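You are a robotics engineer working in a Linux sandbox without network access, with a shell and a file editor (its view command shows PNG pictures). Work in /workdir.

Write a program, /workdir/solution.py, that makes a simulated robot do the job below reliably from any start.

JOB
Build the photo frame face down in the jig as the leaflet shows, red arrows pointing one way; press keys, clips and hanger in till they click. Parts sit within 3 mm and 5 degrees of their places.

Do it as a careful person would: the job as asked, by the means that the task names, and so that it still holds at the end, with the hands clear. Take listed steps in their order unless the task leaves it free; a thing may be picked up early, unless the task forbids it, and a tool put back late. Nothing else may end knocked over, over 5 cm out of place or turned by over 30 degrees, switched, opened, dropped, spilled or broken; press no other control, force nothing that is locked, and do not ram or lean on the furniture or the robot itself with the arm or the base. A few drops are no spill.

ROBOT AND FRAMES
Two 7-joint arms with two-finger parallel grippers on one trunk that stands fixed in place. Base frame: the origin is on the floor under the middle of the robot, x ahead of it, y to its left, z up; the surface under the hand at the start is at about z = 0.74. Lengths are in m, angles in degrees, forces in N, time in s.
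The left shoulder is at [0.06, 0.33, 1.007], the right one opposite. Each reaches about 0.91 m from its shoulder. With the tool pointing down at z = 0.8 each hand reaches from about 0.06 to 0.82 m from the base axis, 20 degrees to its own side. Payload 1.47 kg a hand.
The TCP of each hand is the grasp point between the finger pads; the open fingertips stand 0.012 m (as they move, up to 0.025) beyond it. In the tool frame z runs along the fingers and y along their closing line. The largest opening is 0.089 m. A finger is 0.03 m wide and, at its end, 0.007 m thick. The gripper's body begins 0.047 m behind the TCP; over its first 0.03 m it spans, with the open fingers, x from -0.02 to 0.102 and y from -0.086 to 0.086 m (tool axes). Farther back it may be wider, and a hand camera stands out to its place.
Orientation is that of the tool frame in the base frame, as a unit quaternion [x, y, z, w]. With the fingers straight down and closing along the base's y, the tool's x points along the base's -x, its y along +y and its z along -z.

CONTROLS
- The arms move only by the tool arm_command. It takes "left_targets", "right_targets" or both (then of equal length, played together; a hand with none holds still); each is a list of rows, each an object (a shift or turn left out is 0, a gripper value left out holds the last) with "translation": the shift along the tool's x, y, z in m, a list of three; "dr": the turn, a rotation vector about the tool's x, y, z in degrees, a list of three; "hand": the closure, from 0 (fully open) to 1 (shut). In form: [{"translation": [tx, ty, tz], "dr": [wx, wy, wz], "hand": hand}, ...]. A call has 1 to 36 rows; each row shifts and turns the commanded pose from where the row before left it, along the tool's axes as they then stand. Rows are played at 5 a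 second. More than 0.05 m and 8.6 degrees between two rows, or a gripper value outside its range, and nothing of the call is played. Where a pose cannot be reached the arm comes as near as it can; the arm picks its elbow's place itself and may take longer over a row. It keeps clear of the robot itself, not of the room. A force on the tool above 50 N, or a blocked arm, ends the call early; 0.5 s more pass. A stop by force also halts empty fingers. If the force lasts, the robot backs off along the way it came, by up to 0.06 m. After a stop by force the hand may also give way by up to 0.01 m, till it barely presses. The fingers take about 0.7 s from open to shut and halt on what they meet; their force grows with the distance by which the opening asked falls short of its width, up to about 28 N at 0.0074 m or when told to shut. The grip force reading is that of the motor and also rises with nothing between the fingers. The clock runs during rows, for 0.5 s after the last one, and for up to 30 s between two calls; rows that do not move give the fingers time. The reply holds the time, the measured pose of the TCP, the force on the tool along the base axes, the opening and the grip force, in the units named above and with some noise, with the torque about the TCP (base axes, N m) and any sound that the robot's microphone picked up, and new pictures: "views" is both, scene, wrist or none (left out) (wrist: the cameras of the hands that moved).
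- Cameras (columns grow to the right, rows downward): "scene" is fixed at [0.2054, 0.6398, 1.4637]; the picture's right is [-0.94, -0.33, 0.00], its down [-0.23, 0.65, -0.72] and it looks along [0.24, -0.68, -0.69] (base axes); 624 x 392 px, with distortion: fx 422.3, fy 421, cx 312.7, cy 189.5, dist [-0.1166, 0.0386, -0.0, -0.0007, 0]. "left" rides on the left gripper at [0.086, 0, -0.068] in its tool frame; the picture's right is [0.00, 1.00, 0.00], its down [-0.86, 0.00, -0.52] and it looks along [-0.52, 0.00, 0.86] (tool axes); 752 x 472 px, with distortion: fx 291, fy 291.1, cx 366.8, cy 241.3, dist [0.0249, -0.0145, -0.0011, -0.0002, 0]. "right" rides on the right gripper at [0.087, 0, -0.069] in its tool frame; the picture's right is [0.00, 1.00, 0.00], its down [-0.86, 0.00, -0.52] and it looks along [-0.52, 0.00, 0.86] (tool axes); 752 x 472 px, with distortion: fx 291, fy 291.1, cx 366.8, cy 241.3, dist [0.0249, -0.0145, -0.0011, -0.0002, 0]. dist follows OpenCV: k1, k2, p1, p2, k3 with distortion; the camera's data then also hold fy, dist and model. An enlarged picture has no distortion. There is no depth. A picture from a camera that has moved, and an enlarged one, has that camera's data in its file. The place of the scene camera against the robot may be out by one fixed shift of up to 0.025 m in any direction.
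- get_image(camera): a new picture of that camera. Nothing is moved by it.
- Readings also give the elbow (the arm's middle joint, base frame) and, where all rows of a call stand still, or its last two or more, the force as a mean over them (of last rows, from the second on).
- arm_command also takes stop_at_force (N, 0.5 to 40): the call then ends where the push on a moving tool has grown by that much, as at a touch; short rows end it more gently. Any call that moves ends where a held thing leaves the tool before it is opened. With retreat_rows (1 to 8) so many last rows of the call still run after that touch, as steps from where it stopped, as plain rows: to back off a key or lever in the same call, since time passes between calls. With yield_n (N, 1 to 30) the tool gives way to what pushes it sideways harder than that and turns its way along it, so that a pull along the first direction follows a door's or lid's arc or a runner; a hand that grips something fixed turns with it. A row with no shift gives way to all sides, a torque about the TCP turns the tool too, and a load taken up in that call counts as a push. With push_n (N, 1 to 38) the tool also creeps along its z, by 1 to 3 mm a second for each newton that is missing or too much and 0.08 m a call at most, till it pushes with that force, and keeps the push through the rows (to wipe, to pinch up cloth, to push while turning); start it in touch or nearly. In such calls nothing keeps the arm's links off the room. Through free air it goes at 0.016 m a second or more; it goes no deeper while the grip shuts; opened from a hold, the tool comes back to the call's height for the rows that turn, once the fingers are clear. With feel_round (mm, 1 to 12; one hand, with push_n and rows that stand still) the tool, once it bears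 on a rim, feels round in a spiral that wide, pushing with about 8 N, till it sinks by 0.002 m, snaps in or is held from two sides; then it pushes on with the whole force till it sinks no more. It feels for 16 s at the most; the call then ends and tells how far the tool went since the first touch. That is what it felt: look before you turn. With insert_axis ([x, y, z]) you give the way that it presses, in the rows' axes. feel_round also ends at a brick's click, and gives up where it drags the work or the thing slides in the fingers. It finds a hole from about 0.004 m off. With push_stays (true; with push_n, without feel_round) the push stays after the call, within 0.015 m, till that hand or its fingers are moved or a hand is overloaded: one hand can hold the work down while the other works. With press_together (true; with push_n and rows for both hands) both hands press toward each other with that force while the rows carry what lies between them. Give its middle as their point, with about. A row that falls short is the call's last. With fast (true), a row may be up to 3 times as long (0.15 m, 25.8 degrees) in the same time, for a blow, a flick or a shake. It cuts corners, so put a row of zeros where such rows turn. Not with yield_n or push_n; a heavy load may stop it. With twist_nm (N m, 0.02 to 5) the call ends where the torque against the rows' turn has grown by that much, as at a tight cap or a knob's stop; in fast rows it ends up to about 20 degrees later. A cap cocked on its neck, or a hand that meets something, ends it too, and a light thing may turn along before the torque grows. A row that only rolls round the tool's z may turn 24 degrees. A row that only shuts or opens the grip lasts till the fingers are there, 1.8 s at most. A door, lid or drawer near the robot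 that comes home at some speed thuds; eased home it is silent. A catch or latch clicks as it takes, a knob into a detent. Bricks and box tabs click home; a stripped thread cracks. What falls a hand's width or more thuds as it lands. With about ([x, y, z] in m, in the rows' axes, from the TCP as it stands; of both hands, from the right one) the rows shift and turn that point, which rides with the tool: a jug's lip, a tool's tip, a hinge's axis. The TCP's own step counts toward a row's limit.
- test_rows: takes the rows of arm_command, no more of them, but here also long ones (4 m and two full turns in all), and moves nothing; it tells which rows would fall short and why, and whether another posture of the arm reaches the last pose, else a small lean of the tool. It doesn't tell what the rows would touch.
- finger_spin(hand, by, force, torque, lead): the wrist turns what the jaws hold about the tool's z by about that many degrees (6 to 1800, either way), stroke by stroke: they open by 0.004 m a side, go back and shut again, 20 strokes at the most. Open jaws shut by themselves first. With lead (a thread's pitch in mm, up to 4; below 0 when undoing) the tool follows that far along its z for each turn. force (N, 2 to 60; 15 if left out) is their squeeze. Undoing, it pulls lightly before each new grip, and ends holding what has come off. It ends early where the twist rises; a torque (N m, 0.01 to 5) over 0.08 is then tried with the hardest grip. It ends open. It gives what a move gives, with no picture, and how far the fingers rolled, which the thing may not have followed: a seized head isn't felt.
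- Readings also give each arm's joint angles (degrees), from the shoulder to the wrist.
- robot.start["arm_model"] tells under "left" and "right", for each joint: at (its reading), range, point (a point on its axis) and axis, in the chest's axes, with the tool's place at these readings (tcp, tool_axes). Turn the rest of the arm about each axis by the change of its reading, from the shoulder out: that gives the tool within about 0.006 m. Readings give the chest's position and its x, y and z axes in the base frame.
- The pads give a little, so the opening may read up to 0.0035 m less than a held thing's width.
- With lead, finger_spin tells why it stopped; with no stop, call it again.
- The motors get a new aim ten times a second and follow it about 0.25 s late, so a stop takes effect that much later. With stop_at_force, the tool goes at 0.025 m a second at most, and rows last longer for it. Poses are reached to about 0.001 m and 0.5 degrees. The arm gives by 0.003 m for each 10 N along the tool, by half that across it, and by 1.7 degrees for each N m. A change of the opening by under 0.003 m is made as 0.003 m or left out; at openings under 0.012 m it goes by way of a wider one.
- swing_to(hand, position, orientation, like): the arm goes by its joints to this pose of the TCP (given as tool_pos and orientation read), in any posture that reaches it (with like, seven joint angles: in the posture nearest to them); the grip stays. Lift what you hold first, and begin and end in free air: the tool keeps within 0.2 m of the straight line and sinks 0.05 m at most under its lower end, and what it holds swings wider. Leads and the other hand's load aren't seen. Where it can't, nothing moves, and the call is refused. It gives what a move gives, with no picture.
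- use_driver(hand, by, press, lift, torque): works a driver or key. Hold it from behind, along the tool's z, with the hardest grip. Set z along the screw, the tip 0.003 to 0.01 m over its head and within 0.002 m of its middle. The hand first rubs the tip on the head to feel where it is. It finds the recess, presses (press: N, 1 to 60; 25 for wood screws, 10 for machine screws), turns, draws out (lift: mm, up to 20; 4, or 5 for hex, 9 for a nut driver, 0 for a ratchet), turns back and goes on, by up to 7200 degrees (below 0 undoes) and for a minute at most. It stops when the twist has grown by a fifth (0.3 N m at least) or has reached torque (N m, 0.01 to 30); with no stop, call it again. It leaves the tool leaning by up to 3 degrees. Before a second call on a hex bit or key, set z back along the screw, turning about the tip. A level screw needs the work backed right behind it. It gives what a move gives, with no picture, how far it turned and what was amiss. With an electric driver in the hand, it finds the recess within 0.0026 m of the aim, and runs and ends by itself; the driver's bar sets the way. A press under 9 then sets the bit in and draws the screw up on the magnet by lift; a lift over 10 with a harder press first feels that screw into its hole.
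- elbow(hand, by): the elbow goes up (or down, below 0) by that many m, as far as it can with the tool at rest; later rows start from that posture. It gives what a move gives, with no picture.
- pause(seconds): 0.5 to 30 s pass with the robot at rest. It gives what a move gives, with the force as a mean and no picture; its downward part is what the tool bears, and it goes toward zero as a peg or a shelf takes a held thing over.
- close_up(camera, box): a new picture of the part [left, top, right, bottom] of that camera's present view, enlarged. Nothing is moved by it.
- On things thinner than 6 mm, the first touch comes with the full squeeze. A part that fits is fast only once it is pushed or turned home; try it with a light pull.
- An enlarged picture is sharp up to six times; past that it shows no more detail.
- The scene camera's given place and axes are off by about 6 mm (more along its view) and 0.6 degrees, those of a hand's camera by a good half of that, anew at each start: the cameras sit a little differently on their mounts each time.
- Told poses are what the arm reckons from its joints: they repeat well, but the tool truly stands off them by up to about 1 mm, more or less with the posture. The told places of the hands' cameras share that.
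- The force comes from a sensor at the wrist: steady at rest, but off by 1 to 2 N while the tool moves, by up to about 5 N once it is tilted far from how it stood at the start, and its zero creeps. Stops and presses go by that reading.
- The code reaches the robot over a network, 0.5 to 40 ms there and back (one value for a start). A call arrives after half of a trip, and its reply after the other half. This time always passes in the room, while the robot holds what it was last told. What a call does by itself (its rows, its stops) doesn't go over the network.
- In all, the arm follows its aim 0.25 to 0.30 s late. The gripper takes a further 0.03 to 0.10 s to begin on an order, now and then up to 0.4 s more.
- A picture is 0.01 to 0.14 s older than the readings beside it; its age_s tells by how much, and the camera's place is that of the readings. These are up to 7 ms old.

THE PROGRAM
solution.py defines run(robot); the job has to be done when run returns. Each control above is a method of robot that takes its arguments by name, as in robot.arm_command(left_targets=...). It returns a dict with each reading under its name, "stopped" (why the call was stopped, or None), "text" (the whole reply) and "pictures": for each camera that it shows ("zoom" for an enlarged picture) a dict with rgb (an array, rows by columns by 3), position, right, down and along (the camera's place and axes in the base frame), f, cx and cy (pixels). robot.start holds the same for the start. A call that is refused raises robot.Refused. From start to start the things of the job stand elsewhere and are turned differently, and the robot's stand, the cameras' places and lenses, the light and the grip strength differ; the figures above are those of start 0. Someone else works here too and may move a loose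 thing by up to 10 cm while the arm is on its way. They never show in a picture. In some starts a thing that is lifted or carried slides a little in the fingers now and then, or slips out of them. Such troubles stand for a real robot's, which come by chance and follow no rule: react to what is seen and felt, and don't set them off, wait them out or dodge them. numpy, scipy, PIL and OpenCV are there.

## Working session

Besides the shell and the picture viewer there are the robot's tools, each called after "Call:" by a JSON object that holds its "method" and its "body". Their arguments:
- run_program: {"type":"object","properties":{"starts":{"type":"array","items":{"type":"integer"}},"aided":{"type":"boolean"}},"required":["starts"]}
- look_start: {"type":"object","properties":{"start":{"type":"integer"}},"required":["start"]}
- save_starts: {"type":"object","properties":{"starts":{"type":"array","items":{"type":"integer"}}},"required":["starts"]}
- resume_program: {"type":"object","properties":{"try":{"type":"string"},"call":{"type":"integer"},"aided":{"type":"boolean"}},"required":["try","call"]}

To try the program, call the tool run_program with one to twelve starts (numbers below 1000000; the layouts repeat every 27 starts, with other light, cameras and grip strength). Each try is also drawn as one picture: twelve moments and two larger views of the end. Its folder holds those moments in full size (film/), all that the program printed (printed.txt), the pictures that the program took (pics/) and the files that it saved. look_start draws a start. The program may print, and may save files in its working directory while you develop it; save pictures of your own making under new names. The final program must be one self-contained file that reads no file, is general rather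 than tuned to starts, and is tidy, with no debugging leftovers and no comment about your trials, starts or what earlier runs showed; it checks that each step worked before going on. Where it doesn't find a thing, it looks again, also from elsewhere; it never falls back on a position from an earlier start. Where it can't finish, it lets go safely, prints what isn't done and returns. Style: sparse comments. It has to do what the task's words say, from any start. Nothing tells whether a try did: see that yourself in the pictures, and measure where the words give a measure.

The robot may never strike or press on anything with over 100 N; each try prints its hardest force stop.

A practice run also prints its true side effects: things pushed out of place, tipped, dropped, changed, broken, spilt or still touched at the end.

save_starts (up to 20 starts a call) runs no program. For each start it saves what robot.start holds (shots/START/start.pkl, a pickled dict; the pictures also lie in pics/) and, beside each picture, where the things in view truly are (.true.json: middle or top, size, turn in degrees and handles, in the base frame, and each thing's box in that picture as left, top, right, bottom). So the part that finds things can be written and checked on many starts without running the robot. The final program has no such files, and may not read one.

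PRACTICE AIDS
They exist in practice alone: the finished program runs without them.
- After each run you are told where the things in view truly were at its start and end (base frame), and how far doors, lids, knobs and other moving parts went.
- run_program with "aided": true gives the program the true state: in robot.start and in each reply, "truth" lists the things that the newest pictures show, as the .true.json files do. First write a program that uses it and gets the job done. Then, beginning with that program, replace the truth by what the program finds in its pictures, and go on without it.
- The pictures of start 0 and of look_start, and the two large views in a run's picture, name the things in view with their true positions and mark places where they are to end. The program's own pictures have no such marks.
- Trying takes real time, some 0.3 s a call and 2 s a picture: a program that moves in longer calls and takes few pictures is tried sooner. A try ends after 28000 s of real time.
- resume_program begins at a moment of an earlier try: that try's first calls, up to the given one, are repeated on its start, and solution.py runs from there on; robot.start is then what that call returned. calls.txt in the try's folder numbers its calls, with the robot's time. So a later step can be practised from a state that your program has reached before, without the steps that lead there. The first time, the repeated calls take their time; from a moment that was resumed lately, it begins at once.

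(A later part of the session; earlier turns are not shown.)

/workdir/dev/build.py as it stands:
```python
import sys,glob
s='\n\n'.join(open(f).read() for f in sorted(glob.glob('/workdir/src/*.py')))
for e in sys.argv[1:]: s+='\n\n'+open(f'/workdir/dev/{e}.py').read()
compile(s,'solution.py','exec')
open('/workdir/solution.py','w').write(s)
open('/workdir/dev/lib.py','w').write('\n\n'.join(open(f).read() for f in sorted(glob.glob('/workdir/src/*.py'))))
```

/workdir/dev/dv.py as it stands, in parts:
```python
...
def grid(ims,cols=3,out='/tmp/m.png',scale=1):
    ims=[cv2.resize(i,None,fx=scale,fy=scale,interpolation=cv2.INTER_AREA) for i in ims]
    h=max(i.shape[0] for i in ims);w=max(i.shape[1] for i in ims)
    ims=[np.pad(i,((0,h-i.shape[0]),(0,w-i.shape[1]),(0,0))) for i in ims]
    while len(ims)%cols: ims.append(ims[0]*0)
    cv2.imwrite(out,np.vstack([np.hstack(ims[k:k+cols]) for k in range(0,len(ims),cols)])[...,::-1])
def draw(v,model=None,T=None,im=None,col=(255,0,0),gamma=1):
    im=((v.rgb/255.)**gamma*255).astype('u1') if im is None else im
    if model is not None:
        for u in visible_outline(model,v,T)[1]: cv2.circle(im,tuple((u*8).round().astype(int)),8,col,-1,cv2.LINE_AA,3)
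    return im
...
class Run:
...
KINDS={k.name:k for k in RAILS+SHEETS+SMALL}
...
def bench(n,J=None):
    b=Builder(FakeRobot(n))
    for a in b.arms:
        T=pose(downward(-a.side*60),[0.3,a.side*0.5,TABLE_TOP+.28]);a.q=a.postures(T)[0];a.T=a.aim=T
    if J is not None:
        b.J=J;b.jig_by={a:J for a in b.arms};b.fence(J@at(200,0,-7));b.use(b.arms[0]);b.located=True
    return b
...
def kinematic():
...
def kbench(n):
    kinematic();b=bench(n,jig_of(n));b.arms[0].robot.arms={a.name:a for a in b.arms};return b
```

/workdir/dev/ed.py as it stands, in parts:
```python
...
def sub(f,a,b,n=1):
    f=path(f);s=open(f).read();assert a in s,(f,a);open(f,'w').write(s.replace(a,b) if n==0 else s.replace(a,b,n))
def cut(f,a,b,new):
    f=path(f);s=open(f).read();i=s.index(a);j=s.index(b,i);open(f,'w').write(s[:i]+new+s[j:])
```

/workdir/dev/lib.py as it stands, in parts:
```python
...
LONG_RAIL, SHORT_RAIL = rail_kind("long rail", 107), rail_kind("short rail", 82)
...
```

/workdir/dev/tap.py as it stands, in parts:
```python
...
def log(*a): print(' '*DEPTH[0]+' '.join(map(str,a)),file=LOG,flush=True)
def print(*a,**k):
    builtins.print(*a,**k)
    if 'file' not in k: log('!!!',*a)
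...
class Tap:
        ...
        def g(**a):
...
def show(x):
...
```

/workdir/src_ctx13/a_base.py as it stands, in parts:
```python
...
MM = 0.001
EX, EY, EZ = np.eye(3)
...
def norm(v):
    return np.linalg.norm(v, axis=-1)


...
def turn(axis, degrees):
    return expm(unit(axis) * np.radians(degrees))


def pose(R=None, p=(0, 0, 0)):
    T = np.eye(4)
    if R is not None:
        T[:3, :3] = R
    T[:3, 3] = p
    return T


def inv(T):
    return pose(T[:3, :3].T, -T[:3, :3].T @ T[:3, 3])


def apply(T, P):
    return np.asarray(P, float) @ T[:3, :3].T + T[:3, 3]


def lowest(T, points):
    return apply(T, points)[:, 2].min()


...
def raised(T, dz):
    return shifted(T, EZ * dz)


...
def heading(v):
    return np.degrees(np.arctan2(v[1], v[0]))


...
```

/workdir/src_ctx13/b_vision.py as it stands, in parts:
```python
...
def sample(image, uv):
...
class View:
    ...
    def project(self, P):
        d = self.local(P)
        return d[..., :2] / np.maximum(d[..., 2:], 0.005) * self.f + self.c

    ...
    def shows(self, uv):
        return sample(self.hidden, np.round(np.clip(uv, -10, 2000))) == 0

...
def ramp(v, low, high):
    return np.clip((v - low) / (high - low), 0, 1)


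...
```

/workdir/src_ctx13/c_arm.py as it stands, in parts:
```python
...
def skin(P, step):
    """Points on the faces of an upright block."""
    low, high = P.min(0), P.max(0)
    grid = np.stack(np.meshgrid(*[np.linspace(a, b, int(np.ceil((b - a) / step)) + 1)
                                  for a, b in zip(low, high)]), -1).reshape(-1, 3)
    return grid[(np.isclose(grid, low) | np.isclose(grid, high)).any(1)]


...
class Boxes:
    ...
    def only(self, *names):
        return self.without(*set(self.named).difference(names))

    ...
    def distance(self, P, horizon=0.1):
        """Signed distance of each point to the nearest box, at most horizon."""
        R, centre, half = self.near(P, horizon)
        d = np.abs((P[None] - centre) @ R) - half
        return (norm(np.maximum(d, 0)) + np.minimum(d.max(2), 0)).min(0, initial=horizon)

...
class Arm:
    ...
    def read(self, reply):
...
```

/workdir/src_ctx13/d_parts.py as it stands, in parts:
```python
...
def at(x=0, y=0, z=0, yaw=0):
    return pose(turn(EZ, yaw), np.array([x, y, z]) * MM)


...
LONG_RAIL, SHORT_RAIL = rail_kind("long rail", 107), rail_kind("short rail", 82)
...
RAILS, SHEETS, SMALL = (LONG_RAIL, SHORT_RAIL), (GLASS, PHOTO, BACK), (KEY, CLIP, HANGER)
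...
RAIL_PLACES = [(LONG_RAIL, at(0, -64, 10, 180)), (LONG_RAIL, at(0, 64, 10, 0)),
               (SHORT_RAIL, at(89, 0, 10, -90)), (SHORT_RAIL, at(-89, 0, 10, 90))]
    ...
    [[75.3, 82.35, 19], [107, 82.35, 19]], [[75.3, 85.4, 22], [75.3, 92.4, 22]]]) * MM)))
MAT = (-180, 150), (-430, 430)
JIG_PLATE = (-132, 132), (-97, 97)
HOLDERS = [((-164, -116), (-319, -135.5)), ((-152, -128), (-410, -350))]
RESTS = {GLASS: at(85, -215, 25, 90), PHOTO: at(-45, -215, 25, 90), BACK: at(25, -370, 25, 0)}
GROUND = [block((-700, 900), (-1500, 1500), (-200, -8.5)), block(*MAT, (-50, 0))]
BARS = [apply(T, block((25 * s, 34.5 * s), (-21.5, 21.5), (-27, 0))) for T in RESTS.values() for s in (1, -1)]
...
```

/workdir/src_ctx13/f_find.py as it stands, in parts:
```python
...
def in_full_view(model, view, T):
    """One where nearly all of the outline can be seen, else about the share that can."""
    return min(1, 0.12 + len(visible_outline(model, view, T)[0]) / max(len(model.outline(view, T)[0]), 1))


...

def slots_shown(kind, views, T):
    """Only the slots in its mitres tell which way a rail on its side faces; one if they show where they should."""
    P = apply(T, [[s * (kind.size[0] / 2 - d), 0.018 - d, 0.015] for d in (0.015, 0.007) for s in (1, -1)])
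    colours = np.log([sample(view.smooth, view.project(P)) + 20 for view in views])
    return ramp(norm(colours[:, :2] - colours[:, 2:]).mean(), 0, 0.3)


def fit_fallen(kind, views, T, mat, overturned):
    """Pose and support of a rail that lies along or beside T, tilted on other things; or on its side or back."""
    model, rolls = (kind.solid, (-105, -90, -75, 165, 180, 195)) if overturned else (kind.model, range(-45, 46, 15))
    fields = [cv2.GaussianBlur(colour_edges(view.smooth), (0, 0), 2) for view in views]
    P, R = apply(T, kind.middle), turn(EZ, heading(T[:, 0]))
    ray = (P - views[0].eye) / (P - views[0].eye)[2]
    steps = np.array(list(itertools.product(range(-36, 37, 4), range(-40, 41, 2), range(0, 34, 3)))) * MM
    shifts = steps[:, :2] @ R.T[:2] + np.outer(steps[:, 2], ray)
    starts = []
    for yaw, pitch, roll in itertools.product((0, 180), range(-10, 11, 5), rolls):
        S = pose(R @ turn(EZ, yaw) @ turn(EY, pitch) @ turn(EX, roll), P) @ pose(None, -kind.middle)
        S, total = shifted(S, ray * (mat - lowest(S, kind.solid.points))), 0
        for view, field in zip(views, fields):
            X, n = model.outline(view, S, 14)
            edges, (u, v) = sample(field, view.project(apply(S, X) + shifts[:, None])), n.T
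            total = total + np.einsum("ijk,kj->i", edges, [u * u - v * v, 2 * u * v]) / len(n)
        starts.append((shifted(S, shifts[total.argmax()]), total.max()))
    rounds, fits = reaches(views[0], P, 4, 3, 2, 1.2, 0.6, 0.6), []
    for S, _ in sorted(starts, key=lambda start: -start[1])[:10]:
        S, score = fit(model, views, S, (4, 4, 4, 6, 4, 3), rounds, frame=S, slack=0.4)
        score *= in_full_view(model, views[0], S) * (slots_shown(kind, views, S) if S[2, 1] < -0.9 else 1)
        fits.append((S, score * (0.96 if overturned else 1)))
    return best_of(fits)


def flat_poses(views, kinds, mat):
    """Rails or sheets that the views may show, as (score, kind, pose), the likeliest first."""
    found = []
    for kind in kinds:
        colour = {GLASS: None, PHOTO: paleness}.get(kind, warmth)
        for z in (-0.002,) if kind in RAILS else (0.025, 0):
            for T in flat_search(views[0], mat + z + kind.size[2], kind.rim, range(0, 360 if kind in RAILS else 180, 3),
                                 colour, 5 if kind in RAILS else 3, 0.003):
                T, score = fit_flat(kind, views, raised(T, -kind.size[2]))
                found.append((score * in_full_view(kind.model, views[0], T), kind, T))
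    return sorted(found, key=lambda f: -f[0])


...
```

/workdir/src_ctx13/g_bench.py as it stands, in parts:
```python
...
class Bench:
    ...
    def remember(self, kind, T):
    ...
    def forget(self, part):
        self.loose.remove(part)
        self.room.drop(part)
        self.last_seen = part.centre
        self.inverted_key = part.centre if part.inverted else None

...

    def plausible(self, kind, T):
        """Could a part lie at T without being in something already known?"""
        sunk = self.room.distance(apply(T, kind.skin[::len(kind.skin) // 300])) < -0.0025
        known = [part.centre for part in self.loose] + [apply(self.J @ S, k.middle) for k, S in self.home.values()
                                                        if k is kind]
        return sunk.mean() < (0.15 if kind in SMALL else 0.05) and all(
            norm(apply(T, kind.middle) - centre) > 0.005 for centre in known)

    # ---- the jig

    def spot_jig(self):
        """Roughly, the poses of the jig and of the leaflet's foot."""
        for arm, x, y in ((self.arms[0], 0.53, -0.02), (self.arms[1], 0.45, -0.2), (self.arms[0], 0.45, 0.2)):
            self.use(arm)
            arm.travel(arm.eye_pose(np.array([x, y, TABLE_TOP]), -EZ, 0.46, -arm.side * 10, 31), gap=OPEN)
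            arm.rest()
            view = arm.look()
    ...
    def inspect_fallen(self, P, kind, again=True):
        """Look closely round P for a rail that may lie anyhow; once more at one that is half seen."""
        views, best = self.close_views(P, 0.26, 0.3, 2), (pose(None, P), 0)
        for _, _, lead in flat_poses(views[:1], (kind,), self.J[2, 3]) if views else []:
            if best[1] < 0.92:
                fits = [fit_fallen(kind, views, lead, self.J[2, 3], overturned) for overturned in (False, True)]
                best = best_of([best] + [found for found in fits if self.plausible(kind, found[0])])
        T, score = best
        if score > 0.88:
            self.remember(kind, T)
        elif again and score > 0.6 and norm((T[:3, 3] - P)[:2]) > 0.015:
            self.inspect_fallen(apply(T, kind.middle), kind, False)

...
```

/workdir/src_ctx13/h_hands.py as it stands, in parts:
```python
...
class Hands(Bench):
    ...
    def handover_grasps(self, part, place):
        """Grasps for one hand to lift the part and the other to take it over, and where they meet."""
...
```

```bash
cd /workdir/dev && cat ed.py && cat > t3.py <<'E'
from ed import *
cut('f_find','def slots_shown','def fit_fallen','''def slots_shown(kind, views, T):
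    """Only the slots in its mitres tell how a rail lies; one if they show where they should, or cannot show."""
    spots = [(18, 6, 20), (31, 6, 20)] if T[2, 2] > 0 and T[2, 1] > -0.9 else [(15, 3, 15), (7, 11, 15)]
    contrasts = []
    for view, end in itertools.product(views, (1, -1)) if T[2, 2] > -0.5 else ():
        uv = view.project(apply(T, [[end * (kind.size[0] / 2 - d * MM), y * MM, z * MM] for d, y, z in spots]))
        if view.shows(uv).all():
            slot, wood = np.log(sample(view.smooth, uv) + 20)
            contrasts.append(norm(slot - wood))
    return ramp(np.median(contrasts), 0, 0.3) if contrasts else 1


''')
sub('f_find','def fit_fallen(kind, views, T, mat, overturned):','def fit_fallen(kind, views, T, floor, overturned):')
sub('f_find','ray * (mat - lowest(S, kind.solid.points))','ray * (floor - lowest(S, kind.solid.points))')
sub('f_find','in_full_view(model, views[0], S) * (slots_shown(kind, views, S) if S[2, 1] < -0.9 else 1)','in_full_view(model, views[0], S) * slots_shown(kind, views, S)')
sub('f_find','''                found.append((score * in_full_view(kind.model, views[0], T), kind, T))''','''                score *= slots_shown(kind, views, T) if kind in RAILS and len(views) > 1 else 1
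                found.append((score * in_full_view(kind.model, views[0], T), kind, T))''')
sub('g_bench','''                fits = [fit_fallen(kind, views, lead, self.J[2, 3], overturned) for overturned in (False, True)]
''','''                x, y, _ = apply(inv(self.J), lead[:3, 3]) / MM
                floor = self.J[2, 3] - (0 if -150 < x < 120 and abs(y) < 400 else MAT_THICKNESS * MM)
                fits = [fit_fallen(kind, views, lead, floor, overturned) for overturned in (False, True)]
''')
sub('d_parts','MAT = (-180, 150), (-430, 430)\n','MAT, MAT_THICKNESS = ((-180, 150), (-430, 430)), 8.5\n')
sub('d_parts','(-200, -8.5))','(-200, -MAT_THICKNESS))')
E
python3 t3.py; cd ..; diff -r src_ctx13 src; python3 dev/build.py tap; grep -n "inspect_fallen" runs/047_start266/log.txt runs/046_start266/log.txt runs/04[01]_start218/log.txt runs/04[689]*/log.txt | grep -v start291 | cut -c1-170 | head -40
```

```text
def path(f): return '/workdir/'+(f if '.' in f else f'src/{f}.py')
def sub(f,a,b,n=1):
    f=path(f);s=open(f).read();assert a in s,(f,a);open(f,'w').write(s.replace(a,b) if n==0 else s.replace(a,b,n))
def cut(f,a,b,new):
    f=path(f);s=open(f).read();i=s.index(a);j=s.index(b,i);open(f,'w').write(s[:i]+new+s[j:])
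diff -r src_ctx13/d_parts.py src/d_parts.py
146c146
< MAT = (-180, 150), (-430, 430)
---
> MAT, MAT_THICKNESS = ((-180, 150), (-430, 430)), 8.5
150c150
< GROUND = [block((-700, 900), (-1500, 1500), (-200, -8.5)), block(*MAT, (-50, 0))]
---
> GROUND = [block((-700, 900), (-1500, 1500), (-200, -MAT_THICKNESS)), block(*MAT, (-50, 0))]
diff -r src_ctx13/f_find.py src/f_find.py
99,102c99,107
<     """Only the slots in its mitres tell which way a rail on its side faces; one if they show where they should."""
<     P = apply(T, [[s * (kind.size[0] / 2 - d), 0.018 - d, 0.015] for d in (0.015, 0.007) for s in (1, -1)])
<     colours = np.log([sample(view.smooth, view.project(P)) + 20 for view in views])
<     return ramp(norm(colours[:, :2] - colours[:, 2:]).mean(), 0, 0.3)
---
>     """Only the slots in its mitres tell how a rail lies; one if they show where they should, or cannot show."""
>     spots = [(18, 6, 20), (31, 6, 20)] if T[2, 2] > 0 and T[2, 1] > -0.9 else [(15, 3, 15), (7, 11, 15)]
>     contrasts = []
>     for view, end in itertools.product(views, (1, -1)) if T[2, 2] > -0.5 else ():
>         uv = view.project(apply(T, [[end * (kind.size[0] / 2 - d * MM), y * MM, z * MM] for d, y, z in spots]))
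>         if view.shows(uv).all():
>             slot, wood = np.log(sample(view.smooth, uv) + 20)
>             contrasts.append(norm(slot - wood))
>     return ramp(np.median(contrasts), 0, 0.3) if contrasts else 1
105c110
< def fit_fallen(kind, views, T, mat, overturned):
---
> def fit_fallen(kind, views, T, floor, overturned):
116c121
<         S, total = shifted(S, ray * (mat - lowest(S, kind.solid.points))), 0
---
>         S, total = shifted(S, ray * (floor - lowest(S, kind.solid.points))), 0
125c130
<         score *= in_full_view(model, views[0], S) * (slots_shown(kind, views, S) if S[2, 1] < -0.9 else 1)
---
>         score *= in_full_view(model, views[0], S) * slots_shown(kind, views, S)
138a144
>                 score *= slots_shown(kind, views, T) if kind in RAILS and len(views) > 1 else 1
diff -r src_ctx13/g_bench.py src/g_bench.py
287c287,289
<                 fits = [fit_fallen(kind, views, lead, self.J[2, 3], overturned) for overturned in (False, True)]
---
>                 x, y, _ = apply(inv(self.J), lead[:3, 3]) / MM
>                 floor = self.J[2, 3] - (0 if -150 < x < 120 and abs(y) < 400 else MAT_THICKNESS * MM)
>                 fits = [fit_fallen(kind, views, lead, floor, overturned) for overturned in (False, True)]
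runs/047_start266/log.txt:9:> inspect_fallen #31 [-50.  64.  15.] long rail
runs/047_start266/log.txt:10:< inspect_fallen None 8.9s
runs/046_start266/log.txt:62:> inspect_fallen #191 [ 11. 381.  11.] long rail
runs/046_start266/log.txt:63:< inspect_fallen <long rail [-75. 388.  10.] up [-0.    0.02  1.  ] > 5.3s
runs/046_start266/log.txt:75:> inspect_fallen #215 [-50.  64.  15.] long rail
runs/046_start266/log.txt:76:< inspect_fallen None 21.1s
runs/046_start266/log.txt:134: > inspect_fallen #453 [ 26. -85.   7.] long rail
runs/046_start266/log.txt:135: < inspect_fallen <long rail [  0. -64.  19.] up [-0.   -0.01  1.  ] > 21.3s
runs/046_start266/log.txt:140:> inspect_fallen #459 [  0. -64.  19.] long rail
runs/046_start266/log.txt:141:< inspect_fallen <long rail [  0. -64.  19.] up [ 0.   -0.01  1.  ] > 5.1s
runs/046_start266/log.txt:146:> inspect_fallen #465 [  0. -64.  19.] long rail
runs/046_start266/log.txt:147:< inspect_fallen <long rail [  0. -64.  19.] up [-0.   -0.01  1.  ] > 5.2s
runs/046_start266/log.txt:152:> inspect_fallen #471 [  0. -64.  19.] long rail
runs/046_start266/log.txt:153:< inspect_fallen <long rail [  0. -64.  19.] up [ 0. -0.  1.] > 5.3s
runs/046_start266/log.txt:158:> inspect_fallen #477 [  0. -64.  19.] long rail
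runs/046_start266/log.txt:159:< inspect_fallen <long rail [  0. -64.  20.] up [ 0.   -0.05  1.  ] > 16.5s
runs/046_start266/log.txt:164:> inspect_fallen #483 [  0. -64.  20.] long rail
runs/046_start266/log.txt:165:< inspect_fallen <long rail [  0. -63.  20.] up [-0.   -0.05  1.  ] > 5.2s
runs/046_start266/log.txt:170:> inspect_fallen #489 [  0. -63.  20.] long rail
runs/046_start266/log.txt:171:< inspect_fallen <long rail [  0. -64.  19.] up [ 0. -0.  1.] > 5.2s
runs/046_start266/log.txt:176:> inspect_fallen #495 [  0. -64.  19.] long rail
runs/046_start266/log.txt:177:< inspect_fallen <long rail [  0. -64.  19.] up [ 0.   -0.01  1.  ] > 11.9s
runs/046_start266/log.txt:182:> inspect_fallen #501 [  0. -64.  19.] long rail
runs/046_start266/log.txt:183:< inspect_fallen <long rail [  1. -64.  20.] up [ 0.   -0.05  1.  ] > 5.2s
runs/046_start266/log.txt:188:> inspect_fallen #507 [  1. -64.  20.] long rail
runs/046_start266/log.txt:189:< inspect_fallen <long rail [  0. -64.  20.] up [-0. -0.  1.] > 5.2s
runs/040_start218/log.txt:7:> inspect_fallen #29 [-41. 245.  25.] long rail
runs/040_start218/log.txt:8:< inspect_fallen <long rail [-43. 277.  27.] up [-0.15 -0.07  0.99] > 5.1s
runs/046_start243/log.txt:161:> inspect_fallen #333 [-135.  211.   11.] short rail
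runs/046_start243/log.txt:162:< inspect_fallen <short rail [-135.  211.   10.] up [-0.   -0.05  1.  ] > 4.0s
runs/046_start250/log.txt:38:> inspect_fallen #128 [-39. 168.  11.] long rail
runs/046_start250/log.txt:39: > inspect_fallen #134 [ 51. 161.  11.] long rail False
runs/046_start250/log.txt:40: < inspect_fallen <long rail [ 52. 162.  10.] up [0.   0.05 1.  ] > 5.3s
runs/046_start250/log.txt:41:< inspect_fallen <long rail [ 52. 162.  10.] up [0.   0.05 1.  ] > 31.0s
runs/046_start256/log.txt:107:> inspect_fallen #246 [-30. 165.   4.] short rail
runs/046_start256/log.txt:108:< inspect_fallen <short rail [-13. 225.  10.] up [0.   0.05 1.  ] > 4.2s
runs/046_start266/log.txt:62:> inspect_fallen #191 [ 11. 381.  11.] long rail
runs/046_start266/log.txt:63:< inspect_fallen <long rail [-75. 388.  10.] up [-0.    0.02  1.  ] > 5.3s
runs/046_start266/log.txt:75:> inspect_fallen #215 [-50.  64.  15.] long rail
runs/046_start266/log.txt:76:< inspect_fallen None 21.1s
```

```bash
cd /workdir; cat > dev/s4.py <<'E'
from dv import *
import re,sys,time
jobs=[]
for f in sorted(glob.glob('/workdir/runs/04*/log.txt')):
    name=f.split('/')[-2];L=re.findall(r'> inspect_fallen #(\d+) \[.*\] (\w+ rail)',open(f).read())
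    jobs+=[(name,int(c),k) for c,k in L[:{'046_start266':2,'049_start291':6}.get(name,9)]]
jobs+=[('046_start266',-53,'long rail'),('046_start266',-55,'long rail'),('046_start266',-57,'long rail')]
for name,c,kn in jobs[int(sys.argv[1])::2]:
    r=Run(name);k=[i for i,d in enumerate(r.D) if d['call']>c][:2] if c>0 else [-c,-c+1]
    views=[r.view(i) for i in k];b=bench(0,r.extra if r.extra is not None and np.shape(r.extra)==(4,4) else None)
    b.room.named=dict(r.D[k[0]]['room']);b.close_views=lambda *a:views
    got=[];b.remember=lambda kind,T:got.append(T)
    import lib;best=[];_b=lib.best_of
    t=time.time();b.inspect_fallen(b.J[:3,3],KINDS[kn],False)
    print(name,c,k,kn,[(apply(inv(b.J),apply(T,KINDS[kn].middle))*1000,T[2,:3]) for T in got],round(time.time()-t),flush=True)
E
cd dev && (OMP_NUM_THREADS=1 python3 s4.py 0 >/tmp/s1_0.txt 2>&1 & OMP_NUM_THREADS=1 python3 s4.py 1 > /tmp/s1_1.txt 2>&1; wait); sort /tmp/s1_*.txt | sed 's/array//g'; grep "< inspect_fallen" ../runs/04[89]*/log.txt | grep -v start291 | cut -c1-150
```

```text
040_start218 29 [9, 10] long rail [(([-43.07, 277.05,  26.78]), ([-0.15, -0.07,  0.99]))] 8
046_start243 333 [68, 69] short rail [(([-133.8 ,  211.04,   10.85]), ([-0.  , -0.05,  1.  ]))] 6
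046_start250 128 [35, 36] long rail [] 40
046_start250 134 [37, 38] long rail [(([ 51.65, 160.21,  11.37]), ([-0.  , -0.05,  1.  ]))] 8
046_start256 246 [55, 56] short rail [(([-25.25,  63.98,  19.34]), ([-0.01, -0.02,  1.  ]))] 27
046_start266 -53 [53, 54] long rail [(([-48.14, 125.54,  19.11]), ([-0.  , -1.  ,  0.02]))] 8
046_start266 -55 [55, 56] long rail [(([-49.23, 125.27,  21.99]), ([ 0.  , -1.  ,  0.02]))] 8
046_start266 -57 [57, 58] long rail [] 36
046_start266 191 [49, 50] long rail [(([-75.54, 387.93,  10.71]), ([-0.  ,  0.02,  1.  ]))] 39
046_start266 215 [53, 54] long rail [(([-48.14, 125.54,  19.11]), ([-0.  , -1.  ,  0.02]))] 7
047_start266 31 [9, 10] long rail [(([-47.76, 125.84,  18.95]), ([ 0.  , -1.  ,  0.02]))] 8
048_start272 201 [49, 50] long rail [(([-1.55, 51.08, 21.68]), ([-0.  , -0.05,  1.  ]))] 7
048_start272 229 [53, 54] long rail [(([-44.96,  61.16,  27.72]), ([-0.09,  0.09,  0.99]))] 8
048_start272 290 [62, 63] short rail [(([ 33.74, 178.41,  11.19]), ([0.  , 0.05, 1.  ]))] 6
048_start274 175 [45, 46] long rail [(([-75.61, 376.95,  10.82]), ([-0.  , -0.05,  1.  ]))] 7
048_start277 200 [45, 46] short rail [(([  9.26, 241.82,   9.35]), ([-0.  ,  0.05,  1.  ]))] 6
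048_start278 172 [40, 41] long rail [(([-40.79, 399.32,  11.04]), ([0.  , 0.05, 1.  ]))] 7
049_start282 144 [38, 39] long rail [(([  6.73, 115.17,  18.04]), ([ 0.06, -0.06,  1.  ]))] 7
049_start288 201 [46, 47] short rail [(([ 72.49, 102.44,  33.34]), ([ 0.27, -0.07,  0.96]))] 5
049_start291 230 [63, 64] long rail [(([ -1.65, 452.83,  -0.58]), ([ 0.  ,  0.03, -1.  ]))] 7
049_start291 237 [65, 66] long rail [] 34
049_start291 585 [156, 157] long rail [(([  1.49, 448.24,  -0.56]), ([ 0.  ,  0.05, -1.  ]))] 7
049_start291 620 [165, 166] long rail [(([  1.91, 447.89,  -0.45]), ([ 0.  ,  0.06, -1.  ]))] 16
049_start291 650 [172, 173] long rail [(([  5.41, 446.75,  -0.33]), ([-0.  ,  0.05, -1.  ]))] 8
049_start291 710 [185, 186] long rail [(([  7.03, 445.7 ,  -0.48]), ([ 0.  ,  0.05, -1.  ]))] 7
../runs/048_start272/log.txt:< inspect_fallen None 7.0s
../runs/048_start272/log.txt:< inspect_fallen None 7.7s
../runs/048_start272/log.txt:< inspect_fallen None 6.7s
../runs/048_start274/log.txt:< inspect_fallen None 8.3s
../runs/048_start277/log.txt:< inspect_fallen None 5.3s
../runs/048_start278/log.txt:< inspect_fallen None 7.5s
../runs/049_start282/log.txt:< inspect_fallen None 7.2s
../runs/049_start288/log.txt:< inspect_fallen None 5.1s
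```

```bash
cd /workdir && cat > dev/t2.py <<'E'
from dv import *
import time
r=Run('046_start256');J=r.extra;kind=SHORT_RAIL
views=[r.view(i) for i in (55,56)]
ims=[v.rgb.copy() for v in views]
for sc,_,lead in flat_poses(views[:1],(kind,),J[2,3]):
    print('lead',round(sc,2),apply(inv(J),apply(lead,kind.middle))/MM,round(heading(lead[:,0])))
    T,s=fit_fallen(kind,views,lead,J[2,3],False)
    print('   ',round(s,3),apply(inv(J),apply(T,kind.middle))*1000,T[2,:3],in_full_view(kind.model,views[0],T),slots_shown(kind,views,T))
    if s>.8: ims=[draw(v,kind.model,T,im) for v,im in zip(views,ims)]
grid(ims,cols=2,scale=1)
E
cd dev && python3 t2.py
```

```text
lead 0.9 [-13.42 225.84  10.19] 21
    0.897 [-13.12 225.84  10.26] [0.   0.05 1.  ] 0.8971428571428571 1.0
lead 0.6 [13.89 81.07  4.77] -1
    0.876 [-25.26  63.41  18.37] [-0.02 -0.05  1.  ] 0.8851006711409396 1.0
lead 0.57 [-51.48  82.46   5.64] 0
    0.919 [-25.25  63.98  19.34] [-0.01 -0.02  1.  ] 0.9933333333333333 1.0
lead 0.01 [42.82 60.17  8.26] 0
    0.889 [25.29 63.78 19.15] [ 0.01 -0.05  1.  ] 0.9614634146341463 1.0
lead 0.0 [-26.25  60.53   8.  ] 0
    0.926 [-25.35  63.44  18.53] [-0.02 -0.05  1.  ] 0.945503355704698 1.0
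```

View /tmp/m.png

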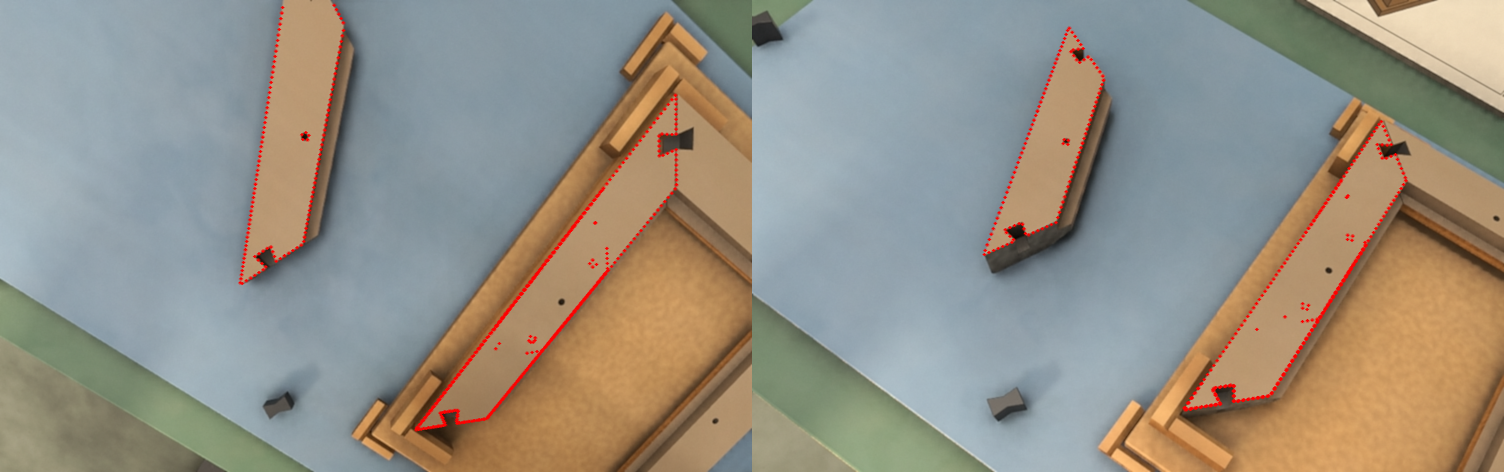

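```bash
cd /workdir/dev && cat > t3.py <<'E'
from ed import *
cut('f_find','def slots_shown','def fit_fallen','''def slots_shown(kind, views, T):
    """Only the slots in its mitres tell how a rail lies; one if they show where they should, or cannot show."""
    spots = [(18, 6, 20), (31, 6, 20)] if T[2, 1] > -0.9 else [(15, 3, 15), (7, 11, 15)]
    contrast = {}
    for end, view in itertools.product((1, -1), views) if T[2, 2] > -0.5 else ():
        uv = view.project(apply(T, [[end * (kind.size[0] / 2 - d * MM), y * MM, z * MM] for d, y, z in spots]))
        if view.shows(uv).all():
            slot, wood = np.log(sample(view.smooth, uv) + 20)
            contrast[end] = max(contrast.get(end, 0), norm(slot - wood))
    return ramp(min(contrast.values(), default=1), 0, 0.25)


''')
cut('g_bench','    def plausible','    # ---- the jig','''    def plausible(self, kind, T):
        """Could a part lie at T without being in something already known?"""
        middle = apply(T, kind.middle)
        if kind in RAILS and self.room.only(*self.loose, *self.home).distance(middle[None])[0] < 0.002:
            return False
        sunk = self.room.distance(apply(T, kind.skin[::len(kind.skin) // 300])) < -0.0025
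        known = [part.centre for part in self.loose] + [apply(self.J @ S, k.middle) for k, S in self.home.values()
                                                        if k is kind]
        return sunk.mean() < (0.15 if kind in SMALL else 0.05) and all(norm(middle - P) > 0.005 for P in known)

''')
E
python3 t3.py; cd ..; python3 dev/build.py tap; sed -i "s/b.room.named=dict(r.D\[k\[0\]\]\['room'\]);/b.room.named=dict(r.D[k[0]]['room']);b.home={n:(None,None) for n in b.room.named if 'rail' in n or 'Part' in n};/" dev/s4.py; cd dev;  (OMP_NUM_THREADS=1 python3 s4.py 0 >/tmp/s1_0.txt 2>&1 & OMP_NUM_THREADS=1 python3 s4.py 1 > /tmp/s1_1.txt 2>&1; wait); sort /tmp/s1_*.txt | sed 's/array//g'; cat e21.py; grep -n "^2[23][0-9]" ../runs/049_start291/calls.txt | cut -c1-140 | head -20
```

```text
040_start218 29 [9, 10] long rail [(([-43.07, 277.05,  26.78]), ([-0.15, -0.07,  0.99]))] 7
046_start243 333 [68, 69] short rail [(([-133.8 ,  211.04,   10.85]), ([-0.  , -0.05,  1.  ]))] 6
046_start250 128 [35, 36] long rail [] 38
046_start250 134 [37, 38] long rail [(([ 51.65, 160.21,  11.37]), ([-0.  , -0.05,  1.  ]))] 7
046_start256 246 [55, 56] short rail [(([-13.12, 225.84,  10.26]), ([0.  , 0.05, 1.  ]))] 27
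046_start266 -53 [53, 54] long rail [(([-48.14, 125.54,  19.11]), ([-0.  , -1.  ,  0.02]))] 8
046_start266 -55 [55, 56] long rail [] 39
046_start266 -57 [57, 58] long rail [] 38
046_start266 191 [49, 50] long rail [(([-75.54, 387.93,  10.71]), ([-0.  ,  0.02,  1.  ]))] 38
046_start266 215 [53, 54] long rail [(([-48.14, 125.54,  19.11]), ([-0.  , -1.  ,  0.02]))] 7
047_start266 31 [9, 10] long rail [] 33
048_start272 201 [49, 50] long rail [(([-1.55, 51.08, 21.68]), ([-0.  , -0.05,  1.  ]))] 7
048_start272 229 [53, 54] long rail [(([-44.96,  61.16,  27.72]), ([-0.09,  0.09,  0.99]))] 8
048_start272 290 [62, 63] short rail [(([ 33.74, 178.41,  11.19]), ([0.  , 0.05, 1.  ]))] 6
048_start274 175 [45, 46] long rail [(([-75.61, 376.95,  10.82]), ([-0.  , -0.05,  1.  ]))] 8
048_start277 200 [45, 46] short rail [(([  9.26, 241.82,   9.35]), ([-0.  ,  0.05,  1.  ]))] 6
048_start278 172 [40, 41] long rail [(([-40.79, 399.32,  11.04]), ([0.  , 0.05, 1.  ]))] 8
049_start282 144 [38, 39] long rail [(([  6.73, 115.17,  18.04]), ([ 0.06, -0.06,  1.  ]))] 8
049_start288 201 [46, 47] short rail [(([ 72.49, 102.44,  33.34]), ([ 0.27, -0.07,  0.96]))] 5
049_start291 230 [63, 64] long rail [(([ -1.65, 452.83,  -0.58]), ([ 0.  ,  0.03, -1.  ]))] 7
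049_start291 237 [65, 66] long rail [] 36
049_start291 585 [156, 157] long rail [(([  1.49, 448.24,  -0.56]), ([ 0.  ,  0.05, -1.  ]))] 7
049_start291 620 [165, 166] long rail [(([  1.91, 447.89,  -0.45]), ([ 0.  ,  0.06, -1.  ]))] 17
049_start291 650 [172, 173] long rail [(([  5.41, 446.75,  -0.33]), ([-0.  ,  0.05, -1.  ]))] 8
049_start291 710 [185, 186] long rail [(([  7.03, 445.7 ,  -0.48]), ([ 0.  ,  0.05, -1.  ]))] 8
def _run(robot):
    CAP[0]=robot.start['time']+900
    b=Builder(robot);b.home.update(list(STEPS[0].items())[:1]);b.locate();b.stocked=True
    b.last_seen=apply(b.J,[-.05,.064,.015])
    b.step(STEPS[0]);print(list(b.home))
220:220 424.6 s arm_command
221:221 425.3 s arm_command
222:222 426.0 s arm_command
223:223 426.7 s arm_command
224:224 427.4 s arm_command
225:225 430.4 s arm_command
226:226 431.9 s arm_command
227:227 435.4 s arm_command
228:228 437.1 s arm_command
229:229 438.9 s arm_command
230:230 439.9 s pause
231:231 442.5 s arm_command
232:232 443.5 s pause
233:233 443.5 s close_up
234:234 451.3 s arm_command
235:235 453.9 s arm_command
236:236 454.9 s pause
237:237 454.9 s close_up
238:238 492.6 s arm_command
239:239 497.3 s arm_command
```

```bash
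cd /workdir && cat > dev/t2.py <<'E'
from dv import *
import lib
lib.slots_shown=lambda *a:1
ims=[]
for name,k in (('047_start266',(9,10)),('046_start266',(53,54)),('046_start266',(55,56)),('046_start266',(57,58))):
    r=Run(name);J=r.extra;kind=LONG_RAIL
    views=[r.view(i) for i in k]
    P=apply(J,[-.048,.1255,.019])
    leads=flat_poses(views[:1],(kind,),J[2,3]);lead=min(leads,key=lambda l:norm(l[2][:3,3]-P))[2]
    T,s=fit_fallen(kind,views,lead,J[2,3],True)
    print(name,k,round(s,3),apply(inv(J),apply(T,kind.middle))*1000,T[2,:3])
    for end in (1,-1):
        for view in views:
            uv=view.project(apply(T,[[end*(kind.size[0]/2-d*MM),y*MM,z*MM] for d,y,z in [(15,3,15),(7,11,15)]]))
            a,b=sample(view.smooth,uv);print('   ',end,view.shows(uv),a,b,norm(np.log(a+20)-np.log(b+20)).round(2))
            im=((view.rgb/255.)**.6*255).astype('u1')
            for u in uv: cv2.circle(im,tuple(u.round().astype(int).tolist()),1,(255,0,0),-1)
            u=uv[0].round().astype(int);im=np.pad(im,((50,50),(50,50),(0,0)))[u[1]:u[1]+100,u[0]:u[0]+100];ims.append(cv2.resize(im,(300,300)) if im.size else np.zeros((300,300,3),'u1'))
grid(ims,cols=4,scale=.8)
E
cd dev && python3 t2.py
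```

```text
047_start266 (9, 10) 0.948 [-47.76 125.84  18.95] [ 0.   -1.    0.02]
    1 [False False] [151.58 143.87 133.03] [108.96  74.74  43.48] 1.08
    1 [ True  True] [199.58 155.08 118.01] [213.   165.55 118.83] 0.08
    -1 [ True  True] [72.66 69.62 66.45] [163.6  158.87 150.44] 1.19
    -1 [False False] [135.43 131.7  124.35] [169.05 162.71 154.2 ] 0.33
046_start266 (53, 54) 0.932 [-48.14 125.54  19.11] [-0.   -1.    0.02]
    1 [ True  True] [137.88 101.68  69.58] [150.78 144.87 136.02] 0.64
    1 [ True  True] [218.12 166.66 121.02] [231.56 173.22 116.66] 0.07
    -1 [ True  True] [69.92 67.43 63.68] [161.28 157.01 148.57] 1.22
    -1 [ True  True] [82.76 80.99 78.3 ] [173.92 167.98 160.36] 1.08
046_start266 (55, 56) 0.921 [-49.23 125.27  21.99] [ 0.   -1.    0.02]
    1 [ True  True] [144.23 100.49  61.52] [161.79 156.43 146.61] 0.82
    1 [ True  True] [126.62  86.08  50.59] [149.53 144.89 136.18] 0.92
    -1 [ True  True] [161.54 156.66 148.95] [176.44 171.28 162.95] 0.14
    -1 [ True  True] [144.65 139.6  132.18] [139.66 135.61 130.02] 0.04
046_start266 (57, 58) 0.923 [-46.91 125.71  18.3 ] [ 0.02 -1.    0.04]
    1 [ True  True] [187.97 182.28 172.48] [180.41 174.79 166.52] 0.06
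    1 [ True  True] [143.33 138.01 130.56] [145.84 141.95 133.99] 0.04
    -1 [ True  True] [230.86 169.99 108.56] [236.49 171.7  103.17] 0.05
    -1 [ True  True] [142.8  137.7  128.04] [139.88 135.53 126.47] 0.03
```

View /tmp/m.png

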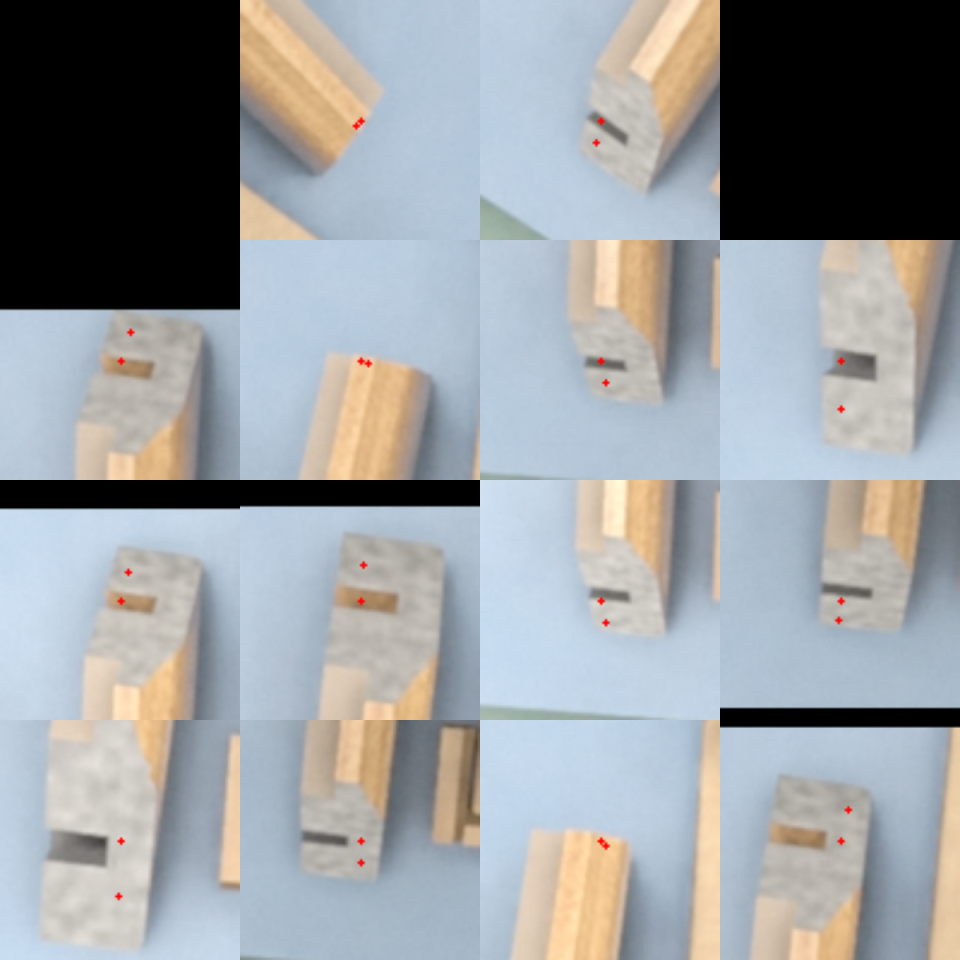

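```bash
cd /workdir/dev && cat > t3.py <<'E'
from ed import *
sub('f_find','''    spots = [(18, 6, 20), (31, 6, 20)] if T[2, 1] > -0.9 else [(15, 3, 15), (7, 11, 15)]
    contrast = {}
''','''    on_side, contrast = T[2, 1] < -0.9, {}
    spots = [(15, 3, 15), (7, 11, 15)] if on_side else [(18, 6, 20), (31, 6, 20)]
''')
sub('f_find','ramp(min(contrast.values(), default=1), 0, 0.25)','ramp((max if on_side else min)(contrast.values(), default=not on_side), 0, 0.25)')
sub('f_find','''one if they show where they should, or cannot show."""''','''one if they show where they should."""''')
sub('f_find','''    on_side, contrast = T[2, 1] < -0.9, {}
''','''    if T[2, 2] < -0.5:
        return 1
    on_side, contrast = T[2, 1] < -0.9, {}
''')
sub('f_find',' if T[2, 2] > -0.5 else ():',':')
sub('f_find','default=not on_side','default=0')
E
python3 t3.py; cd ..; python3 dev/build.py tap; sed -n '/^def slots_shown/,/^def fit_fallen/p' src/f_find.py; cd dev;  (OMP_NUM_THREADS=1 python3 s4.py 0 >/tmp/s1_0.txt 2>&1 & OMP_NUM_THREADS=1 python3 s4.py 1 > /tmp/s1_1.txt 2>&1; wait); sort /tmp/s1_*.txt | sed 's/array//g' | grep -E "266|291|\[\]"
cat > t2.py <<'E'
from dv import *
import time
b=kbench(291%27) if 0 else None
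r=Run('049_start291');J=r.extra
kinematic();b=bench(0,J)
for y,yaw,roll in ((452.8,0,180),(448,180,180),(300,0,180),(300,180,180),(-452,0,180),(300,60,180)):
    T=J@at(0,y,-0.5+(8.5 if abs(y)<400 else 0),yaw)@pose(turn(EX,roll))@pose(None,-LONG_RAIL.middle)
    if y<0: T=raised(T,0)
    p=b.remember(LONG_RAIL,T);t=time.time()
    plan=b.handover_grasps(p,RAIL_PLACES[0][1])
    print(y,yaw,plan and [(g.arm.name,g.width,round(g.worth,2),g.G[:3,2],g.G[:3,3]*1000) for g in plan[:2]],round(time.time()-t))
    b.forget(p)
E
python3 t2.py
```

```text
def slots_shown(kind, views, T):
    """Only the slots in its mitres tell how a rail lies; one if they show where they should."""
    if T[2, 2] < -0.5:
        return 1
    on_side, contrast = T[2, 1] < -0.9, {}
    spots = [(15, 3, 15), (7, 11, 15)] if on_side else [(18, 6, 20), (31, 6, 20)]
    for end, view in itertools.product((1, -1), views):
        uv = view.project(apply(T, [[end * (kind.size[0] / 2 - d * MM), y * MM, z * MM] for d, y, z in spots]))
        if view.shows(uv).all():
            slot, wood = np.log(sample(view.smooth, uv) + 20)
            contrast[end] = max(contrast.get(end, 0), norm(slot - wood))
    return ramp((max if on_side else min)(contrast.values(), default=0), 0, 0.25)


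def fit_fallen(kind, views, T, floor, overturned):
046_start250 128 [35, 36] long rail [] 42
046_start266 -53 [53, 54] long rail [(([-48.14, 125.54,  19.11]), ([-0.  , -1.  ,  0.02]))] 7
046_start266 -55 [55, 56] long rail [(([-49.23, 125.27,  21.99]), ([ 0.  , -1.  ,  0.02]))] 8
046_start266 -57 [57, 58] long rail [] 35
046_start266 191 [49, 50] long rail [(([-75.54, 387.93,  10.71]), ([-0.  ,  0.02,  1.  ]))] 40
046_start266 215 [53, 54] long rail [(([-48.14, 125.54,  19.11]), ([-0.  , -1.  ,  0.02]))] 7
047_start266 31 [9, 10] long rail [(([-47.76, 125.84,  18.95]), ([ 0.  , -1.  ,  0.02]))] 8
049_start291 230 [63, 64] long rail [(([ -1.65, 452.83,  -0.58]), ([ 0.  ,  0.03, -1.  ]))] 7
049_start291 237 [65, 66] long rail [] 36
049_start291 585 [156, 157] long rail [(([  1.49, 448.24,  -0.56]), ([ 0.  ,  0.05, -1.  ]))] 8
049_start291 620 [165, 166] long rail [(([  1.91, 447.89,  -0.45]), ([ 0.  ,  0.06, -1.  ]))] 16
049_start291 650 [172, 173] long rail [(([  5.41, 446.75,  -0.33]), ([-0.  ,  0.05, -1.  ]))] 8
049_start291 710 [185, 186] long rail [(([  7.03, 445.7 ,  -0.48]), ([ 0.  ,  0.05, -1.  ]))] 7
452.8 0 None 2
448 180 None 2
300 0 [('left', np.float64(0.036000000000000004), np.float64(1.85), array([-0.,  0.,  1.]), array([-34.  ,   0.  ,  -8.05])), ('right', np.float64(0.030000000000000002), np.float64(1.99), array([ 0.,  0., -1.]), array([34.  ,  3.  , 38.67]))] 0
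300 180 [('left', np.float64(0.036000000000000004), np.float64(1.82), array([0., 0., 1.]), array([-34.  ,   0.  ,  -8.05])), ('right', np.float64(0.030000000000000002), np.float64(1.99), array([ 0.,  0., -1.]), array([34.  ,  3.  , 38.67]))] 0
-452 0 None 2
300 60 [('left', np.float64(0.036000000000000004), np.float64(1.84), array([-0.,  0.,  1.]), array([-34.  ,   0.  ,  -8.06])), ('right', np.float64(0.030000000000000002), np.float64(1.99), array([ 0.,  0., -1.]), array([34.  ,  3.  , 38.67]))] 0
```

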